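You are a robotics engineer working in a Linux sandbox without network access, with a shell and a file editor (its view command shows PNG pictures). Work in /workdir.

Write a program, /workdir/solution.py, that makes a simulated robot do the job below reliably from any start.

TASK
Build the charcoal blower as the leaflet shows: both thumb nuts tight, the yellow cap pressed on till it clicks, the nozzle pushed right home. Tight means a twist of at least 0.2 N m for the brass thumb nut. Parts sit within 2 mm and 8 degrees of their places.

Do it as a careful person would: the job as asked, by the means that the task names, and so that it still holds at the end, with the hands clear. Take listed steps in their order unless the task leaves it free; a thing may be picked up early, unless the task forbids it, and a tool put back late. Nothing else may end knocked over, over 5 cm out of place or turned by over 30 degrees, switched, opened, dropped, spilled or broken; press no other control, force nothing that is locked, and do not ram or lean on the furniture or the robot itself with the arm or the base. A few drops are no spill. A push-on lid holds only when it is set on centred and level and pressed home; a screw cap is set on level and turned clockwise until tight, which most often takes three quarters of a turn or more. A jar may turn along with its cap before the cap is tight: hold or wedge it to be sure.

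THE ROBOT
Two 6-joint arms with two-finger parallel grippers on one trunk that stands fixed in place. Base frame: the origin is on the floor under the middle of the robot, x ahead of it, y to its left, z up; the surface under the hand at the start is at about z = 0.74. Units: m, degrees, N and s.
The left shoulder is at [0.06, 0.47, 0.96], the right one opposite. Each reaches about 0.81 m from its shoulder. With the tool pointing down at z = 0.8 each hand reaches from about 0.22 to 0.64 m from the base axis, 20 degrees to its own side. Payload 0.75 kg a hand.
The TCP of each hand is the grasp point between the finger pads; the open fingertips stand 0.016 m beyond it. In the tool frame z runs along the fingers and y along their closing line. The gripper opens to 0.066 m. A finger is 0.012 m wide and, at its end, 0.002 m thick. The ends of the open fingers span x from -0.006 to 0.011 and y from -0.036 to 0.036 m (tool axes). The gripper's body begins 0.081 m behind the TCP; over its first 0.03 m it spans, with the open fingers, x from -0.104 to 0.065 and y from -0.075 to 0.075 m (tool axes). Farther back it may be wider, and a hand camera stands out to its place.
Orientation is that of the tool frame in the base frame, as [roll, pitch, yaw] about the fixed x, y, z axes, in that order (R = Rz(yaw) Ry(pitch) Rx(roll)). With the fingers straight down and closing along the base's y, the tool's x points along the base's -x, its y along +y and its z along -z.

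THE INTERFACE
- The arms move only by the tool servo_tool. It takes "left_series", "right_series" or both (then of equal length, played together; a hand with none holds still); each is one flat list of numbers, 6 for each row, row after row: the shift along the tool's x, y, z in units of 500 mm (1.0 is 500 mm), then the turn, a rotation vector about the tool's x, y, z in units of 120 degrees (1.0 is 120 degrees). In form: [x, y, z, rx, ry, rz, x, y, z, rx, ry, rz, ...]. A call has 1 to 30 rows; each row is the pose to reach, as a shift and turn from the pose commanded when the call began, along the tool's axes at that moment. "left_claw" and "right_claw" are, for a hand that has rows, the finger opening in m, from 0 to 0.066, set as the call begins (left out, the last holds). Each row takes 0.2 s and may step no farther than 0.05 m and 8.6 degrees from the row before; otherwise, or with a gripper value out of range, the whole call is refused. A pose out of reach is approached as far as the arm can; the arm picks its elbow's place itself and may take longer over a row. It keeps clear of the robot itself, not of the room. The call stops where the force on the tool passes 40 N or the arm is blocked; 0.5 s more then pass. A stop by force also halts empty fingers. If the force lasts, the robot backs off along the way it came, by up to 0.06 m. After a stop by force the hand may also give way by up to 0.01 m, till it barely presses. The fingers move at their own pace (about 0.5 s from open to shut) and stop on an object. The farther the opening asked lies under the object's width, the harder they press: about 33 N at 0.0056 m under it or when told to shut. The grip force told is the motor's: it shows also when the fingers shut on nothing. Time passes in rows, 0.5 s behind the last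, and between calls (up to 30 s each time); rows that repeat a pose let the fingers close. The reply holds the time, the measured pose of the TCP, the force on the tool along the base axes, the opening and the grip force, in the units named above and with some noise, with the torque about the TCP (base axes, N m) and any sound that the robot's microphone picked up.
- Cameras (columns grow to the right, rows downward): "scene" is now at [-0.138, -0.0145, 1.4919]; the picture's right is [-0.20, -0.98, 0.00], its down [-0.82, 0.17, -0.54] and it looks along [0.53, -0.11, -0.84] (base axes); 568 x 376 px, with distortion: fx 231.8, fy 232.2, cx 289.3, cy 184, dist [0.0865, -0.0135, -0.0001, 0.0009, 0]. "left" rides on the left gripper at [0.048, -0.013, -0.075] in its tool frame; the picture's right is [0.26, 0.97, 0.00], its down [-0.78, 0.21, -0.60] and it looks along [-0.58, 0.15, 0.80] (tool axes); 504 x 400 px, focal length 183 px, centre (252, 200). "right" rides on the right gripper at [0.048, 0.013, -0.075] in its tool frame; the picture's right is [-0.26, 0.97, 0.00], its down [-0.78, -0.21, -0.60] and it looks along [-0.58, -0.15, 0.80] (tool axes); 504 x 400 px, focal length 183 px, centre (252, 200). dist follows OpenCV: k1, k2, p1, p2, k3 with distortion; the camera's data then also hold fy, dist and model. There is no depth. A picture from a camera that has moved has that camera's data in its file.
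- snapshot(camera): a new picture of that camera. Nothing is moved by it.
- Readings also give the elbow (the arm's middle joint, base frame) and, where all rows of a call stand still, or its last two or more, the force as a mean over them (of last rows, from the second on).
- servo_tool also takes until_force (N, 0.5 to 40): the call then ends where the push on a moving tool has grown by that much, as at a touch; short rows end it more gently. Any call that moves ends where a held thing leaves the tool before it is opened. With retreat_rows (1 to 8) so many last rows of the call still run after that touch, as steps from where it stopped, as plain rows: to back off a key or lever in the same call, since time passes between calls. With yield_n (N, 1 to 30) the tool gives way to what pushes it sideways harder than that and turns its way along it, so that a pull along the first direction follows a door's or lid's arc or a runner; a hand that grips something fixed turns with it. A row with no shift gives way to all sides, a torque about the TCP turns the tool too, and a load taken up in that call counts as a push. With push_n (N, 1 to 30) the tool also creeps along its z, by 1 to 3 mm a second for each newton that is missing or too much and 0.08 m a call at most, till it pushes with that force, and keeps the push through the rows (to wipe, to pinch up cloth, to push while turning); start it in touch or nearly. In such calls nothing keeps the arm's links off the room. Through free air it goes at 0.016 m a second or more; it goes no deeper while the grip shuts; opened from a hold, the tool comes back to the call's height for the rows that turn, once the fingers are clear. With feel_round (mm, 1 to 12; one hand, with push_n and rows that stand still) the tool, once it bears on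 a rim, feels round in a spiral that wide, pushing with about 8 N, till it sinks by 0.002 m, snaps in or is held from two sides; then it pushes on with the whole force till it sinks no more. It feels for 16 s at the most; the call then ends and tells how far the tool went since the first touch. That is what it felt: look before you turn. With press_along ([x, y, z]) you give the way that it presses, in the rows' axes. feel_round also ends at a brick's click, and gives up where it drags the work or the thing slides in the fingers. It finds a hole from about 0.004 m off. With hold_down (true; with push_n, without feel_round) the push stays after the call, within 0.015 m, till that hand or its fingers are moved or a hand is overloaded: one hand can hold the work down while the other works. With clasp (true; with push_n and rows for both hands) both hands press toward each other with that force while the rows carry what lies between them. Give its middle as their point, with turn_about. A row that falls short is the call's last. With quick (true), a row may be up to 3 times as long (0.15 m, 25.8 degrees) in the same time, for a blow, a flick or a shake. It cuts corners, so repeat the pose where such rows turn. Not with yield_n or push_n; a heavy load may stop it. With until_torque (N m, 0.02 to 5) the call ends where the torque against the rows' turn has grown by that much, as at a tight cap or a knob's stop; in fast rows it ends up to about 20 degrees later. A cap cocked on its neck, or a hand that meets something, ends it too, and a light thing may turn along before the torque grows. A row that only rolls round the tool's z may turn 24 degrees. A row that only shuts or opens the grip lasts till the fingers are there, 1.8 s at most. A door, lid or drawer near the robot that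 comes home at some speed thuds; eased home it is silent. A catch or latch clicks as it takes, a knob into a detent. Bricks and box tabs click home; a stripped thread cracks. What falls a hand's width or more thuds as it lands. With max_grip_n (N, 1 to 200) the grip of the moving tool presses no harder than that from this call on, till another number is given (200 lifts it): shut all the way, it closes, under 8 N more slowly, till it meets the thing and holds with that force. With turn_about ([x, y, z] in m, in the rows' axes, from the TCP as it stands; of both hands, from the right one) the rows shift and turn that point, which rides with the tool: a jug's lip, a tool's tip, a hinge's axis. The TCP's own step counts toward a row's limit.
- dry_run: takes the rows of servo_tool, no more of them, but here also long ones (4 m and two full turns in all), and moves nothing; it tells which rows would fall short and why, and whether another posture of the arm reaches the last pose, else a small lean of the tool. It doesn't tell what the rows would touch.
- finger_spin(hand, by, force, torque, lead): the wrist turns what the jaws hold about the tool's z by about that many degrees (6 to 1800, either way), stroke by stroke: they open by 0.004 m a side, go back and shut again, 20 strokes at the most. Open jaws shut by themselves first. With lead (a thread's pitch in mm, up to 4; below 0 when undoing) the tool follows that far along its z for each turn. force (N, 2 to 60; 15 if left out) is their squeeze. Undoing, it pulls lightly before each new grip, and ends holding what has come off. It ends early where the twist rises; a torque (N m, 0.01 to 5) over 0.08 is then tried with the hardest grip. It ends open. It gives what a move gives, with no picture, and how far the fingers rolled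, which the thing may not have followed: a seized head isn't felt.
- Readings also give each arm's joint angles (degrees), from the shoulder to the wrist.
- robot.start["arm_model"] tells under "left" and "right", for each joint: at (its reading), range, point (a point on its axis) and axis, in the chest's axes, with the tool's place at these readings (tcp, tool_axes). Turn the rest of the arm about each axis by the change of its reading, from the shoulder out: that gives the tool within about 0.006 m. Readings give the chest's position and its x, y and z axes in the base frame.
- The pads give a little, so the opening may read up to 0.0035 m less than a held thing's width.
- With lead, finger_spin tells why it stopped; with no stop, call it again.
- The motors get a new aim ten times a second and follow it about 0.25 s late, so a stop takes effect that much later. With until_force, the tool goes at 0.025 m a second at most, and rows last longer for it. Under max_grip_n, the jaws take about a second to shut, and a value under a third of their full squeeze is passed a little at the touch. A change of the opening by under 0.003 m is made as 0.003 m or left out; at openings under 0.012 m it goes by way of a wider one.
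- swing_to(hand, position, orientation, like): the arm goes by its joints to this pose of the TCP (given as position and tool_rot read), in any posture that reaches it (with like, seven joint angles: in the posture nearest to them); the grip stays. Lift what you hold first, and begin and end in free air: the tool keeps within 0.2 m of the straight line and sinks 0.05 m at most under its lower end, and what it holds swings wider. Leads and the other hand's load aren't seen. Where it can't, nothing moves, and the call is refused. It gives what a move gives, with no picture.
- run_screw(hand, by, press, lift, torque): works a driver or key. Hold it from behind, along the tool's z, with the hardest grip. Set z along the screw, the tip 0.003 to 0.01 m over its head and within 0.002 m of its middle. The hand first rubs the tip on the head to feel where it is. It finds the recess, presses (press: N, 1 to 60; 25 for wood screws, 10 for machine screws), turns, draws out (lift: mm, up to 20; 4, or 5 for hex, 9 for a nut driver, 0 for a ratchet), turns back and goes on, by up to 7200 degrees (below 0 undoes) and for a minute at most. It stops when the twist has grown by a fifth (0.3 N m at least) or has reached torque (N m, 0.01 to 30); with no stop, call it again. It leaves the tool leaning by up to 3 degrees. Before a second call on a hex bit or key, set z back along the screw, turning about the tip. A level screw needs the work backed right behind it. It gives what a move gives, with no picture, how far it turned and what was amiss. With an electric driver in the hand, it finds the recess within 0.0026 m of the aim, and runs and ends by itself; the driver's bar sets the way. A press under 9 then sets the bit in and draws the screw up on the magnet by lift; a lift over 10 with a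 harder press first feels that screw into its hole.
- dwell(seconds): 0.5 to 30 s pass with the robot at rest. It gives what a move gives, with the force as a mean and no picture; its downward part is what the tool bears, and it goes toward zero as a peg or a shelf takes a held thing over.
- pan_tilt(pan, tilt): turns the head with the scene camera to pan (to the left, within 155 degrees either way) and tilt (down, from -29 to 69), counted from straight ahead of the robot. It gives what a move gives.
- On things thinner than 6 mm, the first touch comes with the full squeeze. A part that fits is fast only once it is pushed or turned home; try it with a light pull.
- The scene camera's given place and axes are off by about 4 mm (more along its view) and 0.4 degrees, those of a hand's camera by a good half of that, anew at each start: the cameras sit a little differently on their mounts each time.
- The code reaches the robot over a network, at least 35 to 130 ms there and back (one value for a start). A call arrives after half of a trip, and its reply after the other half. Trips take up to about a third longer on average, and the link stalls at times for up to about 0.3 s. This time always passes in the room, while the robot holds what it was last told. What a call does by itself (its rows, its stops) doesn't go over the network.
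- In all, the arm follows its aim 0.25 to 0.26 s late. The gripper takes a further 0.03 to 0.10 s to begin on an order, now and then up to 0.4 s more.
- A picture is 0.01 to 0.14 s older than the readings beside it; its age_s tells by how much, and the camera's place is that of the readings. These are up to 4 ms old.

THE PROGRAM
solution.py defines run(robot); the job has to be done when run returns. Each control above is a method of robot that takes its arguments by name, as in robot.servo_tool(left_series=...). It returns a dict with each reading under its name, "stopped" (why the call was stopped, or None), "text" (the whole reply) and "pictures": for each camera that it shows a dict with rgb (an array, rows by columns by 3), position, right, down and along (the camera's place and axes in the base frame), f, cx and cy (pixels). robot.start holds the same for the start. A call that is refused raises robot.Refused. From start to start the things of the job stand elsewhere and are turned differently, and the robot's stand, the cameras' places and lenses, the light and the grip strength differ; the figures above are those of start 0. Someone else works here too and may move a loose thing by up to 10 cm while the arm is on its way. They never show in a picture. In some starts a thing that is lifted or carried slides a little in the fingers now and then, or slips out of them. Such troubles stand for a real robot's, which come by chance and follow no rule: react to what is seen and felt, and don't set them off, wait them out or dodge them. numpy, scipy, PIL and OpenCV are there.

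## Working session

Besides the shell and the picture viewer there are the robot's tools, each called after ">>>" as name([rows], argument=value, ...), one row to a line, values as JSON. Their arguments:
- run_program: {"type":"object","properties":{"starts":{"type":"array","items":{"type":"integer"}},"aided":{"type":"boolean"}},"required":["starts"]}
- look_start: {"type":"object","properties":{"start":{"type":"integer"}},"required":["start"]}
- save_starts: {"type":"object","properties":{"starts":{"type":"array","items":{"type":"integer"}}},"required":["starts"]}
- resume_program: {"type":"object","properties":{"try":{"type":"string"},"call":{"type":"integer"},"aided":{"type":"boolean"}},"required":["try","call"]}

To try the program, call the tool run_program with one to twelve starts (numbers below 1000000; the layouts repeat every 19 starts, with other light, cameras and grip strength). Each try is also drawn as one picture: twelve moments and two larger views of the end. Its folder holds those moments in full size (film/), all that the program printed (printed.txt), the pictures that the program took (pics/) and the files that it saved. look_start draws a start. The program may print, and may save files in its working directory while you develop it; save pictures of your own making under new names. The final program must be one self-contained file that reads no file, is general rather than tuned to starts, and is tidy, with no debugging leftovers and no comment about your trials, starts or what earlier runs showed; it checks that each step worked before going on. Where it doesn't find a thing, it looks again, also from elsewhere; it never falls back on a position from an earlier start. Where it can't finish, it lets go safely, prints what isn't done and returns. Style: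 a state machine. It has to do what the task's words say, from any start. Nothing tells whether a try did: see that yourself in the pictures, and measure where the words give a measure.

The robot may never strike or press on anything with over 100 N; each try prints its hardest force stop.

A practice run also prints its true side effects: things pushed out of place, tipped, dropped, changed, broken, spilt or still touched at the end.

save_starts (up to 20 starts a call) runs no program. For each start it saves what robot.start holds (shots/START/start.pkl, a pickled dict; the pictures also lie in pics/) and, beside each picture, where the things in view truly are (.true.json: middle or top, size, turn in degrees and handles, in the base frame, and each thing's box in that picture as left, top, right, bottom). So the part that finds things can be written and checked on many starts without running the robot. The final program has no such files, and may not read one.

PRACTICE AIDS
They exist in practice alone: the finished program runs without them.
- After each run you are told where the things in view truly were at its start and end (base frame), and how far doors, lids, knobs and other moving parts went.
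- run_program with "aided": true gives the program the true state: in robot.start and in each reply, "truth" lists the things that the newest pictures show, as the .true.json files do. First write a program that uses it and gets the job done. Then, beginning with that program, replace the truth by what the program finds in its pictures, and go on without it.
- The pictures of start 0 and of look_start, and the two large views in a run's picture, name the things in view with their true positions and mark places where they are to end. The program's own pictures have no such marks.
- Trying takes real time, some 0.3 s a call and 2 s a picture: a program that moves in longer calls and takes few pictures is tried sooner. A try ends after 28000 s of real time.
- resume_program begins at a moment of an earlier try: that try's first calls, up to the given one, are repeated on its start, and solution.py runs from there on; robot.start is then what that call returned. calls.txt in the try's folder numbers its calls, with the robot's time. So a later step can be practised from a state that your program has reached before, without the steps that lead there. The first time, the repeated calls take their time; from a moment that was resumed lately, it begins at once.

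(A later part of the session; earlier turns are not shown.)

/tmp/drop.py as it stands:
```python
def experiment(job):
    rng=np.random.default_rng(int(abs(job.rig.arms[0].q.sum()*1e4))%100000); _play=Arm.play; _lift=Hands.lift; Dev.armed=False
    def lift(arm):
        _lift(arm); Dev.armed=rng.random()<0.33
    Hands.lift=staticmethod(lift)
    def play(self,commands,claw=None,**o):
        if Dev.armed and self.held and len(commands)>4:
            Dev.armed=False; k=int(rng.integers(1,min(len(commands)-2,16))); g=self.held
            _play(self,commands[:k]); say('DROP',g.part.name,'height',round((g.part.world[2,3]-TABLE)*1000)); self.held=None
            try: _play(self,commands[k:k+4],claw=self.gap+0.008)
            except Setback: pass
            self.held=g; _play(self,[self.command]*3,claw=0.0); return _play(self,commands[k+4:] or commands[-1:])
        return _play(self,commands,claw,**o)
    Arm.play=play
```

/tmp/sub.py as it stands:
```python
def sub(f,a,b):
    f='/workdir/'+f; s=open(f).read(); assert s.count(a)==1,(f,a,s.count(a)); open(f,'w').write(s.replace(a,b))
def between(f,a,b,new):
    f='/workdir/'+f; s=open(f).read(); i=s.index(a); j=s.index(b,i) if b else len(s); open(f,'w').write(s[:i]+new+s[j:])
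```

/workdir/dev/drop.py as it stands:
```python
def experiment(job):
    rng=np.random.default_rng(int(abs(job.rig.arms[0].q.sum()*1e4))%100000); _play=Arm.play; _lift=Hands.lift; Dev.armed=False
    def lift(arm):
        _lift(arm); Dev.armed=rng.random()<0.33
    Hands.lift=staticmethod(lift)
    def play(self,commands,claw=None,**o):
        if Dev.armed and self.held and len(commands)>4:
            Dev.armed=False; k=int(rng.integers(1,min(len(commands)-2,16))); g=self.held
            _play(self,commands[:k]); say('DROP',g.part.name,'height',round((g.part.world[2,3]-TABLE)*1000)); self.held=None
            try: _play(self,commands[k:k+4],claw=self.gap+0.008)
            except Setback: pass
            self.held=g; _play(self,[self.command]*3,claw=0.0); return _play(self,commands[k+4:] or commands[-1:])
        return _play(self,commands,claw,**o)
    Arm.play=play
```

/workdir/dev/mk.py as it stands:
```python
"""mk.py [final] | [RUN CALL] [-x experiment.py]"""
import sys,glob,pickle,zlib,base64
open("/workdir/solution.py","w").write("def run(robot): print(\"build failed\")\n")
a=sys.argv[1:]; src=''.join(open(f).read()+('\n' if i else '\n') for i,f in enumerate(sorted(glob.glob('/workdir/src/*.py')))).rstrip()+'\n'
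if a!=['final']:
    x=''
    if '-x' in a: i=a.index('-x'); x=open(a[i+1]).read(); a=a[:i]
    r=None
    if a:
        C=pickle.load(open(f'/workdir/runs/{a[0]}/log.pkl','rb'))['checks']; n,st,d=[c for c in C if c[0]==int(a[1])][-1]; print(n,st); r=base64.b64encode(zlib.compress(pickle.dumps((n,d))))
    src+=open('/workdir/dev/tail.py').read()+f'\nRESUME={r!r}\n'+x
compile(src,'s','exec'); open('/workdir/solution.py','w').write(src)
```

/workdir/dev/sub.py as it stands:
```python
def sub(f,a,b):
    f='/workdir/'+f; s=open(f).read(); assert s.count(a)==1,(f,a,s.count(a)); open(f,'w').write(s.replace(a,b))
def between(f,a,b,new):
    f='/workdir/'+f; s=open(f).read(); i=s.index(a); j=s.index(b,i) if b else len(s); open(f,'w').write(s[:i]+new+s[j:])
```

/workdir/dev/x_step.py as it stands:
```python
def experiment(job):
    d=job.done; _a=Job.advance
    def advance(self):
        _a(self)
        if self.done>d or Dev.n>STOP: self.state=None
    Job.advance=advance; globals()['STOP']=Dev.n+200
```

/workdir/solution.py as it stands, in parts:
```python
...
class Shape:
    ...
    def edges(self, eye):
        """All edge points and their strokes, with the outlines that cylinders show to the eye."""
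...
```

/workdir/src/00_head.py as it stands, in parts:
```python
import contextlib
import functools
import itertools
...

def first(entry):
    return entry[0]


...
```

```bash
cd /workdir && rm -rf dev/old/src_ctx9 && cp -r src dev/old/src_ctx9 && grep -n "key=first\|def first" src/*.py | wc -l && grep -n "\bfirst\b" dev/tail.py dev/x_step.py dev/drop.py | head; python3 -m pyflakes --version 2>&1 | head -1; python3 -m pycodestyle --version 2>&1 | head -1; cat dev/b.sh; cat dev/tail.py | head -80
```

```text
9
python3.13: No module named pyflakes
python3.13: No module named pycodestyle
python3 /workdir/dev/brief.py "$@" | sed 's/ sf//g; s/ <line_up@[0-9]*>/ ^/g; s/ {[a-z_]*: [a-z ]* has slipped in fingers.}//g; s/<recover@/<r@/g; s/<search@/<s@/g' | grep -v '^ *$' | grep -v "done real"

# ======== DEV TAIL
import pickle,io,base64,zlib,time,traceback,json
np.set_printoptions(linewidth=200,suppress=True,precision=2)
TR={'blue blower case':('case',90,(6,-25)),'blower side plate':('plate',90,(-6,-7.5)),'fan wheel':('fan',0,(0,0)),'red crank gear':('red gear',0,(0,0)),'cream double gear':('cream gear',0,(0,0)),'blower crank':('crank',0,(24.5,0)),'blower nozzle':('nozzle',0,(44,0)),'brass thumb nut':('nut',0,(0,0)),'yellow crank cap':('cap',0,(0,0)),'bronze bush':('bush',0,(0,0))}
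class Dev: n=0; truth=None; out=None; looks=[]; job=None; checks=[]; clock=0; calls=[]
def say(*a):
    print(f'[{Dev.n}]',*a,file=Dev.out); Dev.out.flush()
class Spy:
    def __init__(s,r): s.r=r; s.start=r.start; s.Refused=r.Refused
    def __getattr__(s,k):
        def f(**kw):
            rep=getattr(s.r,k)(**kw); Dev.n+=1
            if 'clock' in rep: Dev.clock=rep['clock']
            if k=='snapshot': Dev.truth=rep.get('truth')
            else: Dev.calls.append((Dev.n,k,{a:b for a,b in kw.items() if 'series' not in a},{a:b for a,b in rep.items() if a not in('pictures','truth')}))
            extra=[l for l in rep['text'].split('\n') if not l.startswith(('left','right','clock','chest','head','truth'))] if k!='snapshot' else []
            if rep.get('stopped') or k not in('servo_tool','snapshot','swing_to') or 'feel_round' in kw or any(w in rep['text'] for w in('sound','heard','click','thud')): say(k,' '.join(extra)[:400])
            return rep
        return f
def dumps(job):
    b=io.BytesIO(); P=pickle.Pickler(b); shapes={id(p.shape):p.name for p in job.parts}; surf={id(p.surface):p.name for p in job.parts}
    def pid(o):
        if isinstance(o,type) and globals().get(o.__name__) is o and o.__module__==Job.__module__: return ('c',o.__name__)
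        if o is job.rig.robot: return ('r',)
        if id(o) in shapes: return ('s',shapes[id(o)])
        if id(o) in surf: return ('u',surf[id(o)])
        if isinstance(o,Match): return ('m',)
        if o is ANY_WAY: return ('a',)
        if isinstance(o,Kind): return ('k',o.name)
    P.persistent_id=pid; P.dump(job); return b.getvalue()
FRESHPARTS={}
def loads(data,robot):
    U=pickle.Unpickler(io.BytesIO(data)); K={e[0]:e[1] for e in KIT}
    U.persistent_load=lambda p: globals()[p[1]] if p[0]=='c' else robot if p[0]=='r' else K[p[1]]() if p[0]=='s' else K[p[1]]().surface() if p[0]=='u' else ANY_WAY if p[0]=='a' else [k for k in KIT if k.name==p[1]][0] if p[0]=='k' else None
    job=U.load(); job.idle_twist=getattr(job,'idle_twist',0.1)
    if not hasattr(job.sight,'finger_bars'): job.sight.finger_bars={a:[0.82,0.8,0.75,0.6][n:] for a,n in job.sight.looks.items()}
    if not hasattr(job.sight,'oriented'): job.sight.oriented={a.camera for a in job.rig.arms}
    if not hasattr(job.sight,'width'): job.sight.width=None
    for p,k in zip(job.parts,KIT):
        fresh=FRESHPARTS.setdefault(k.name,None) or Part(k); FRESHPARTS[k.name]=fresh; p.middle,p.radius=fresh.middle,fresh.radius; p.bar=min(p.bar,k.bar)
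        p.kind=k
        if not hasattr(p,"kind"): p.kind,p.astray,p.hint,p.bar=k,p.bar<0.65,None,k.bar
    return job
def true_poses(truth):
    res=[]
    for t in ((truth['things'] if isinstance(truth,dict) else truth) or []):
        if t['name'] in TR:
            k,dy,off=TR[t['name']]; res.append((k,level(t['centre'][0],t['centre'][1],t['foot_top_z'][0],t['yaw']+dy)@pose((-off[0]*MM,-off[1]*MM,0)),t['tilt']))
    return res
def errs(job,parts,truth):
    TP=true_poses(truth); o=[]
    for p in parts:
        c=[(T,tl) for k,T,tl in TP if k==p.name]
        if not c: o.append(p.name[:5]); continue
        T,tl=min(c,key=lambda e:norm(e[0][:3,3]-p.world[:3,3])); d=(p.world[:3,3]-T[:3,3])*1000
        o.append(f"{p.name[:5]}:{d[0]:.0f},{d[1]:.0f},{d[2]:.0f}"+(f",{wrap(yaw_of(p.world)-yaw_of(T),p.period):.0f}d" if p.period else '')+(f",t{tl}" if tl else ''))
    return ' '.join(o)
def install():
    _look=Sight.look
    def look(self,arm,picture,*a,**k):
        job=Dev.job; was={p:p.known for p in self.parts}; blob=dumps(job)
        v=_look(self,arm,picture,*a,**k)
        Dev.looks.append(dict(n=Dev.n,side=arm.side,state=job.state,job=blob,truth=Dev.truth,pic={k:(cv2.imencode('.png',np.asarray(x))[1] if k=='rgb' else x) for k,x in picture.items()}))
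        say(' look',len(Dev.looks)-1,arm.side[0],*[('+' if p.known else '-')+p.name for p in was if was[p]!=p.known],'|',errs(job,[p for p in was if p.match and (norm(p.centre-arm.pose[:3,3])<0.13 or not was[p])],Dev.truth))
        return v
    Sight.look=look
    _settle=Arm.settle
    def settle(self,target,point=np.zeros(3),*a,**k):
        n=Dev.n; r=_settle(self,target,point,*a,**k); d=(apply(self.pose,point)-apply(target,point))*1000
        if not r: say('  settle failed',Dev.n-n,d,np.degrees(twist_between(self.pose,target)[3:]),self.q.round())
        return r
    Arm.settle=settle
    _take=Hands.take
    def take(self,g,*a,**k):
        say('take',g.part.name,g.arm.side,'lean',g.lean,'askew',round(g.askew(g.part.world)),'rough'*g.rough,g.part.world[:2,3]); r=_take(self,g,*a,**k); say('  gap',round(g.arm.gap*1000,1),'of',round(g.width*1000,1)); return r
    Hands.take=take
    _off=Job.advance
    def advance(self):
        st=self.state; g=self.grip; d=self.done; _off(self)
```

```bash
cd /workdir/dev && python3 nuts2.py 058 2>&1 | tail -40
```

```text
210 l full stroke 250 | last stroke: hand 37 nut 213 | tighten 10
210 r full stroke 250 | last stroke: hand 202 nut 194 | tighten 6 12
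211 l full stroke 250 | last stroke: hand 48 nut 201 | tighten 11
211 r full stroke 248 | last stroke: hand 167 nut 166 | tighten 17
212 l full stroke 249 | last stroke: hand 37 nut 216 | tighten 6 3 1 1
212 r full stroke 250 | last stroke: hand 235 nut 236 | tighten 14 4
213 l full stroke 249 | last stroke: hand 39 nut 213 | tighten 11
213 r full stroke 248 | last stroke: hand 166 nut 163 | tighten 32
214 l full stroke 250 | last stroke: hand 48 nut 201 | tighten 8
214 l full stroke 0 | last stroke: hand 246 nut 0 | tighten 1
214 r full stroke 248 | last stroke: hand 170 nut 171 | tighten 12
215 l full stroke 249 | last stroke: hand 45 nut 201 | tighten 10
215 r full stroke 250 | last stroke: hand 177 nut 169 | tighten 17
216 l full stroke 249 | last stroke: hand 31 nut 221 | tighten 3
216 r full stroke 249 | last stroke: hand 171 nut 172 | tighten 16
222 l full stroke 248 | last stroke: hand 18 nut 220 | tighten 12
222 r full stroke 250 | last stroke: hand 188 nut 180 | tighten 21
225 l full stroke 248 | last stroke: hand 18 nut 212 | tighten 12
225 r full stroke 248 | last stroke: hand 204 nut 192 | tighten 14
228 l full stroke 248 | last stroke: hand 46 nut 204 | tighten 11
228 r full stroke 250 | last stroke: hand 171 nut 162 | tighten 30
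242 l full stroke 250 | last stroke: hand 40 nut 202 | tighten 10
242 r full stroke 248 | last stroke: hand 185 nut 170 | tighten 14 8
247 l full stroke 248 | last stroke: hand -0 nut 208 | tighten 5
247 r full stroke 249 | last stroke: hand 205 nut 204 | tighten 7
```

```bash
cd /workdir/dev && cat nuts2.py; python3 nuts.py 058 | tail -26; ls ../runs/058_start247; tail -30 ../runs/058_start247/out.txt | cut -c1-220
```

```text
"""nuts2.py RUN.. : true turn of each nut from look to look, against the hand's roll"""
import sys,glob,pickle,numpy as np,re
def things(l): return (l['truth']['things'] if isinstance(l['truth'],dict) else l['truth']) or []
w=lambda a:(a+180)%360-180
for r in sys.argv[1:]:
  for d in sorted(glob.glob(f'/workdir/runs/{r}*')):
    L=pickle.load(open(d+'/log.pkl','rb')); C=L['checks']; calls=L['calls']
    for k,(n,st,_) in enumerate(C):
        if st!='tighten': continue
        stop=[c for c in calls if c[0]<=n][-1]; side=[s for s in('left','right') if s+'_claw' in [c for c in calls if c[0]>n][0][2]][0]
        P=np.array(stop[3][side+'_position']); i0=max(i for i,l in enumerate(L['looks']) if l['n']<n); i1=min(i for i,l in enumerate(L['looks']) if l['n']>C[k+1][0]); ys=[]
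        for l in L['looks'][i0-1:i1+1]:
            T=things(l); nu=[t for t in T if t['name']=='brass thumb nut' and np.linalg.norm(np.array(t['centre'][:2])-P[:2])<0.03]; pl=[t for t in T if t['name'] in('blower side plate','blue blower case')]
            ys.append(nu[0]['yaw']-pl[0]['yaw'] if nu and pl else np.nan)
        dy=-np.diff(ys)
        print(d[-3:],side[0],'full stroke %.0f'%(dy[0]%360),'| last stroke: hand %.0f nut %.0f'%(stop[3][side+'_joint angles'][-1]+125,dy[1]%360),'| tighten',*['%.0f'%w(x) for x in dy[2:]])
210 l g24 -0.02 -2 0.06 -0.07 1 0.12 0.03 0.08 -0.04 0.10 -0.03 0.10 -0.10 0.09 -0.10 0.12 -0.07 0.06 -0.09 -0.26*-87 -0.04 27 33 35 28 26 10 20 23 25 22 38 47 | z 44.0 44.0
210 r g25 -0.08 0 0.12 -0.05 2 0.14 -0.07 0.07 -0.03 0.11 -0.05 0.09 -0.05 0.09 -0.05 0.09 -0.05 0.14 -0.04 -0.27*76 -0.07 28 23 19 15 17 26 30 37 30 30 24 23 15 13 28 37 36 38 25 16 -0.11 28 32 34 31 21 14 20 18 26 24 45 42 52 | z 44.0 44.0
211 l g27 -0.01 -2 0.09 -0.01 -4 0.06 -0.03 0.10 -0.04 0.09 -0.08 0.09 -0.04 0.09 -0.10 0.09 -0.01 0.11 -0.02 -0.24*-76 -0.04 31 30 21 13 10 15 34 37 38 37 32 17 23 26 30 37 53 | z 44.0 44.0
211 r g27 -0.08 4 0.09 -0.03 4 0.08 0.00 0.09 -0.03 0.12 -0.05 0.10 -0.03 0.07 -0.06 0.07 -0.09 0.09 -0.05 -0.20*42 -0.01 26 21 19 12 24 29 33 42 39 40 35 31 19 27 31 34 39 | z 44.0 44.0
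212 l g20 -0.07 1 0.11 -0.03 -6 0.15 -0.01 0.08 -0.02 0.06 -0.08 0.13 -0.04 0.08 -0.05 0.10 0.01 0.08 -0.05 -0.10*-87 -0.06 25 25 26 11 20 16 14 22 30 30 24 22 20 17 11 16 34 31 27 27 -0.20 28 31 27 27 21 18 18 16 24 27 31 26 21 11 22 24 8 36 11 -0.06 8 19 27 35 28 25 11 21 27 24 32 18 -0.10 17 17 18 30 29 32 15 20 20 23 31 26 | z 44.0 44.0
212 r g20 -0.04 -3 0.10 -0.07 8 0.14 -0.04 0.15 -0.06 0.10 -0.09 0.07 -0.06 0.08 -0.06 0.11 -0.04 0.10 -0.05 -0.22*109 -0.03 28 28 24 19 21 14 19 34 27 36 29 22 28 22 16 13 23 36 32 24 -0.03 -2 19 34 35 32 27 22 24 27 23 42 28 | z 44.0 44.0
213 l g33 -0.12 3 0.07 -0.06 1 0.07 -0.05 0.09 -0.05 0.12 -0.03 0.14 -0.04 0.11 -0.04 0.11 -0.04 0.11 -0.10 -0.29*-85 0.00 35 39 44 39 36 32 22 22 27 28 38 52 | z 44.0 44.0
213 r g33 0.01 1 0.09 -0.03 1 0.08 -0.08 0.12 -0.04 0.14 -0.06 0.09 -0.04 0.08 -0.08 0.11 -0.04 0.07 -0.03 -0.19*41 -0.06 24 29 30 36 34 37 37 42 43 45 | z 44.0 44.0
214 l g33 -0.04 -2 0.08 -0.02 -2 0.05 -0.04 0.03 -0.04 0.13 -0.02 0.10 -0.03 0.06 -0.02 0.05 -0.06 0.05 -0.06 -0.30*-76 -0.03 36 31 22 21 15 24 37 41 39 40 38 23 27 29 31 45 | z 44.0 44.0
214 l g33 0.01 -0.31*121 -0.07 32 47 | z 44.0 44.0
214 r g33 -0.06 3 0.11 -0.02 -5 0.11 -0.10 0.05 -0.08 0.11 -0.02 0.14 -0.05 0.13 -0.06 0.08 -0.11 0.11 -0.11 -0.22*45 -0.05 24 19 13 28 38 33 49 | z 44.0 44.0
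215 l g29 -0.05 2 0.18 -0.04 1 0.10 -0.11 0.07 -0.03 0.05 -0.05 0.09 0.00 0.08 -0.02 0.03 -0.03 0.12 -0.04 -0.27*-80 -0.05 36 39 32 27 22 12 23 33 38 38 34 18 19 27 34 32 50 | z 44.0 44.0
215 r g29 -0.07 2 0.06 -0.04 4 0.10 -0.07 0.09 -0.05 0.09 -0.07 0.11 -0.02 0.10 -0.07 0.12 -0.04 0.14 -0.07 -0.25*51 -0.07 30 33 38 36 33 32 23 18 20 32 41 41 32 19 27 29 32 42 57 | z 44.0 44.0
216 l g33 -0.07 0 0.07 -0.03 2 0.09 -0.02 0.06 0.00 0.05 -0.05 0.04 -0.01 0.09 0.00 0.06 -0.07 0.05 -0.03 -0.16*-94 0.00 20 39 44 | z 44.0 44.0
216 r g33 -0.03 0 0.08 -0.03 -2 0.07 -0.05 0.10 -0.03 0.06 -0.03 0.08 -0.06 0.04 -0.05 0.07 -0.06 0.10 -0.02 -0.25*45 -0.03 30 31 36 32 31 26 16 22 39 48 | z 44.0 44.0
222 l g30 -0.04 7 0.08 -0.05 -2 0.12 -0.06 0.10 -0.06 0.10 -0.04 0.06 -0.11 0.11 -0.04 0.04 -0.05 0.11 -0.03 -0.20*-106 -0.06 24 31 17 13 16 30 35 36 37 32 12 24 15 27 -3 43 54 | z 44.0 44.0
222 r g30 -0.06 2 0.11 -0.05 4 0.13 -0.03 0.08 -0.06 0.08 -0.08 0.05 -0.10 0.12 -0.03 0.08 -0.08 0.10 -0.02 -0.24*63 -0.01 7 17 31 31 30 37 34 34 29 31 16 26 28 29 37 51 | z 44.0 44.0
225 l g33 -0.05 2 0.02 -0.06 2 0.07 -0.06 0.11 -0.08 0.10 -0.04 0.05 -0.01 0.06 -0.06 0.04 -0.05 0.07 -0.06 -0.22*-106 -0.07 32 35 31 25 20 21 35 41 47 | z 44.0 44.0
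225 r g33 -0.05 -1 0.13 -0.08 2 0.12 -0.05 0.07 -0.05 0.09 -0.10 0.04 -0.06 0.08 -0.01 0.01 -0.03 0.08 -0.06 -0.25*78 -0.06 25 33 39 35 38 31 22 21 22 32 44 | z 44.0 44.0
228 l g33 -0.04 -1 0.10 -0.03 -2 0.07 -0.10 0.11 -0.04 0.07 0.01 0.10 -0.04 0.05 -0.07 0.05 -0.06 0.09 -0.08 -0.26*-79 -0.06 37 41 35 30 26 18 22 37 43 42 40 33 30 24 19 29 44 43 36 35 | z 44.0 44.0
228 r g34 -0.03 7 0.11 -0.04 -4 0.14 -0.06 0.11 -0.05 0.12 -0.10 0.08 -0.06 0.08 -0.01 0.08 -0.02 0.06 -0.04 -0.26*45 -0.02 30 23 30 32 35 25 35 26 24 15 24 45 43 43 46 | z 44.0 44.0
242 l g24 -0.01 4 0.12 -0.02 -2 0.06 -0.13 0.08 -0.04 0.06 -0.05 0.09 -0.02 0.01 -0.10 0.07 -0.04 0.11 -0.08 -0.24*-84 -0.06 30 30 26 34 25 18 19 26 28 30 47 | z 44.0 44.0
242 r g24 -0.03 4 0.10 -0.06 -1 0.11 -0.05 0.11 -0.03 0.07 -0.06 0.06 -0.07 0.11 -0.05 0.09 -0.06 0.11 -0.07 -0.15*59 -0.07 26 34 35 35 28 20 17 13 14 19 28 37 28 21 19 10 13 17 27 32 -0.03 21 8 13 32 31 31 24 6 27 20 21 13 42 48 | z 44.0 44.0
247 l g24 0.00 0 0.06 -0.01 2 0.07 -0.05 0.05 -0.03 0.08 -0.08 0.09 -0.04 0.02 -0.08 0.07 -0.03 0.06 -0.06 0.18 -0.04 18 12 7 15 31 30 27 25 18 15 16 21 31 44 | z 44.0 44.0
247 r g24 -0.06 1 0.04 -0.05 2 0.07 -0.04 0.12 -0.03 0.05 -0.02 0.08 -0.07 0.13 -0.08 0.08 -0.08 0.10 -0.06 -0.12*80 -0.09 23 21 14 11 12 26 33 34 31 10 18 23 20 25 44 | z 44.0 44.0
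calls.txt
film
film.png
log.pkl
out.txt
pics
printed.txt
solution.py
[745]  look 172 r | nozzl:6,4,0,0d
[752]  look 173 r | nozzl:6,3,0,0d
[755]   gap 34.1 of 35.0
[756] == line_up t=1120
[758]  look 174 r | nozzl:4,2,1,0d,t1
[760]  look 175 r | nozzl:4,1,1,1d
[770]  look 176 r | nozzl:4,2,0,1d
[771]  look 177 r | nozzl:4,2,0,1d
[771]   off [ -0.2 -29.2  -0. ] yaw -0.0 tilt 0.2
[771] == enter t=1136
[773]  look 178 r | nozzl:4,2,1,0d,t1
[773]   off [  1.3 -22.2  -1.3] yaw -0.2 tilt 0.2
[773] == slide_on t=1140
[775]  look 179 r | nozzl:4,2,3,0d,t1
[780]  look 180 r | case:2,2,0,1d fan:3,2,-1,0d nozzl:3,2,0,1d
[781]   off [0. 0. 0.] yaw 0.1 tilt 0.1
[781] == check t=1151
[783]  look 181 r | case:2,2,0,1d plate:3,2,1,1d nozzl:3,2,3,1d,t3
[783]   off [-0.3 -0.   0.2] yaw -0.1 tilt 2.3
[783] == push_home t=1152
[785]  look 182 r | nozzl:3,2,4,1d,t3 nut:3,2,-0
[790]  look 183 r | case:2,2,0,1d nozzl:3,2,4,1d,t3
[797]   off [-0.3  0.1  0.5] yaw -0.1 tilt 2.8
[797] == check t=1169
[799]  look 184 r | case:2,2,0,1d nozzl:4,2,4,1d,t3
[799]   off [-0.1 -0.   0.6] yaw -0.2 tilt 2.8
[799] == take_stock t=1170
[799] == finish t=1170
[801] >> The blower is built.
[801] done real 1314 sim 1176 looks 185
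```

```bash
cd /workdir && ls /tmp/sub.py >/dev/null 2>&1 || cp dev/sub.py /tmp/sub.py
sed -i 's/key=first/key=rating/g' src/*.py
PYTHONPATH=/tmp python3 - <<'E'
from sub import sub
sub('src/00_head.py','def first(entry):\n    return entry[0]','def rating(entry):\n    """The number that leads a rated entry, to sort by."""\n    return entry[0]')
sub('src/00_head.py','import contextlib\n','''"""Builds the charcoal blower.

The hands' cameras find the parts by fitting their edges. One Kalman filter holds the poses of the parts together with
the errors of the arms and cameras, so that a held part is lined up with its pin by what one picture shows of both.
The state machine (Job) mounts the parts in the leaflet's order and checks each step before it goes on.
"""

import contextlib
''')
E
python3 dev/mk.py final && python3 - <<'E'
import ast,re
s=open('/workdir/solution.py').read(); L=s.split('\n')
print(len(L), 'long:',[i+1 for i,l in enumerate(L) if len(l)>120])
print('trailing',[i+1 for i,l in enumerate(L) if l!=l.rstrip()])
# blank lines before top-level defs / section comments
for i,l in enumerate(L):
    if re.match(r'(def |class |# -----|@)',l) and not L[i-1].startswith('@'):
        n=0
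        while L[i-1-n]=='' : n+=1
        prev=L[i-1-n]
        if n!=2 and not prev.startswith('# ---'): print('blank',i+1,n,l[:50])
t=ast.parse(s)
names=set()
for n in ast.walk(t):
    if isinstance(n,ast.Name) and isinstance(n.ctx,ast.Load): names.add(n.id)
    if isinstance(n,ast.Attribute) and isinstance(n.ctx,ast.Load): names.add(n.attr)
    if isinstance(n,ast.Constant) and isinstance(n.value,str): names.add(n.value)
for n in ast.walk(t):
    if isinstance(n,(ast.FunctionDef,ast.ClassDef)) and n.name not in names and not n.name.startswith('__'): print('unused def',n.name)
    if isinstance(n,ast.Name) and isinstance(n.ctx,ast.Store) and n.id not in names: print('unused name',n.id,n.lineno)
    if isinstance(n,ast.Attribute) and isinstance(n.ctx,ast.Store) and n.attr not in names: print('unused attr',n.attr,n.lineno)
    if isinstance(n,ast.FunctionDef):
        used={m.id for m in ast.walk(n) if isinstance(m,ast.Name) and isinstance(m.ctx,ast.Load)}
        for a in n.args.args:
            if a.arg not in used and a.arg!='self': print('unused arg',n.name,a.arg)
        for m in ast.walk(n):
            if isinstance(m,ast.Name) and isinstance(m.ctx,ast.Store) and m.id not in used and m.id!='_': print('unused local',n.name,m.id)
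print([l for l in L if 'print(' in l])
E
grep -n "\bfirst\b" solution.py | grep -v '"""' | head -30
```

```text
2069 long: []
trailing []
blank 115 3 # ------------------------------------------------
blank 255 3 # ------------------------------------------------
unused name _ 845
unused name _ 1256
unused name _ 1428
unused name _ 1609
unused name _ 1842
unused name _ 1975
unused name _ 1211
unused name _ 1239
unused name _ 215
unused name _ 1235
unused name _ 1055
unused name _ 1426
unused name _ 1426
unused name _ 195
unused name _ 1158
['    def footprint(self, place=None):', '        others = [other.footprint() for other in self.parts if other is not part and other.once_seen]', '            if min(gap_between(other, part.footprint()) for other in others) < 0.02:', '        others = [other.footprint() for other in self.parts if other.lying and other is not part]', '        across = np.vstack(others + [part.footprint()])[:, 1]', '            footprint = part.footprint(place)', '            print(f"Setback in {state}: {trouble}.")', '        return [np.vstack([self.case.footprint(place) for place in (places[0], final)]),', '                np.vstack([nozzle.footprint(final @ STEPS[-1].place(distance)) for distance in (0, 0.05)])]', '                and min(gap_between(outline, part.footprint()) for outline in zone) < 0.015]', '        around = (part.footprint()[:, None] + 0.05 * DIRECTIONS.T).reshape(-1, 2)', '        gaps = [(gap_between(around, other.footprint()), other) for other in self.parts', '        if part is not self.case and gap_between(around, self.case.footprint()) < -0.03:', '        print(f"Not done: the {\', the \'.join(left)}." if left else "The blower is built.")']
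175:    def loft(self, first, second):
177:        self.path(first, closed=True).path(second, closed=True)
178:        for a, b in zip(first, second):
180:        return self.hull(first + second)
729:def sweep(side, first, last, share):
732:    for tool in (first, last):
810:        for first in range(0, len(commands), 30):
811:            batch = commands[first:first + 30]
892:def short_steps(first, last, pace=0.048):
894:    step = twist_between(first, last)
896:    return [moved_by(first, step * k / count) for k in range(1, count + 1)]
1345:def gap_between(first, second):
1347:    return float(((second @ DIRECTIONS).min(0) - (first @ DIRECTIONS).max(0)).max())
```

```bash
cd /workdir && python3 - <<'E'
s=open('dev/mk.py').read()
a="src=''.join(open(f).read()+('\\n' if i else '\\n') for i,f in enumerate(sorted(glob.glob('/workdir/src/*.py')))).rstrip()+'\\n'"
assert a in s
s=s.replace(a,"src='\\n\\n\\n'.join(open(f).read().strip() for f in sorted(glob.glob('/workdir/src/*.py')))+'\\n'")
open('dev/mk.py','w').write(s)
E
python3 dev/mk.py final && grep -n -B3 "^# ------" solution.py | head -60 && cp solution.py dev/final_ctx10a.py && tail -5 solution.py
```

```text
24-    """Something didn't go as meant; the job frees its hand, takes stock and tries again."""
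25-
26-
27:# ---------------------------------------------------------------- poses (4 x 4)
--
111-    return np.concatenate([np.ones(3) * shift_mm * MM, np.radians(np.ones(3) * turn_degrees)])
112-
113-
114:# ---------------------------------------------------------------- shapes
--
250-        return hidden
251-
252-
253:# ---------------------------------------------------------------- the kit
--
385-       Kind("bush", bush_shape, ("bronze", "red"), 0, tipped=(90,)))
386-
387-
388:# ---------------------------------------------------------------- what is known of where things are
--
471-            link.nudge(gain[slot] @ step)
472-
473-
474:# ---------------------------------------------------------------- fitting shapes to pictures
--
650-    return mask
651-
652-
653:# ---------------------------------------------------------------- the arms
--
917-        return self.arms[1 - self.arms.index(arm)]
918-
919-
920:# ---------------------------------------------------------------- seeing the parts
--
1259-                yield patch
1260-
1261-
1262:# ---------------------------------------------------------------- choosing grips and places
--
1478-        return height
1479-
1480-
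1481:# ---------------------------------------------------------------- handling the parts
--
1610-        self.let_go(arm)
1611-
1612-
1613:# ---------------------------------------------------------------- the job
        return None


def run(robot):
    Job(robot).run()
```

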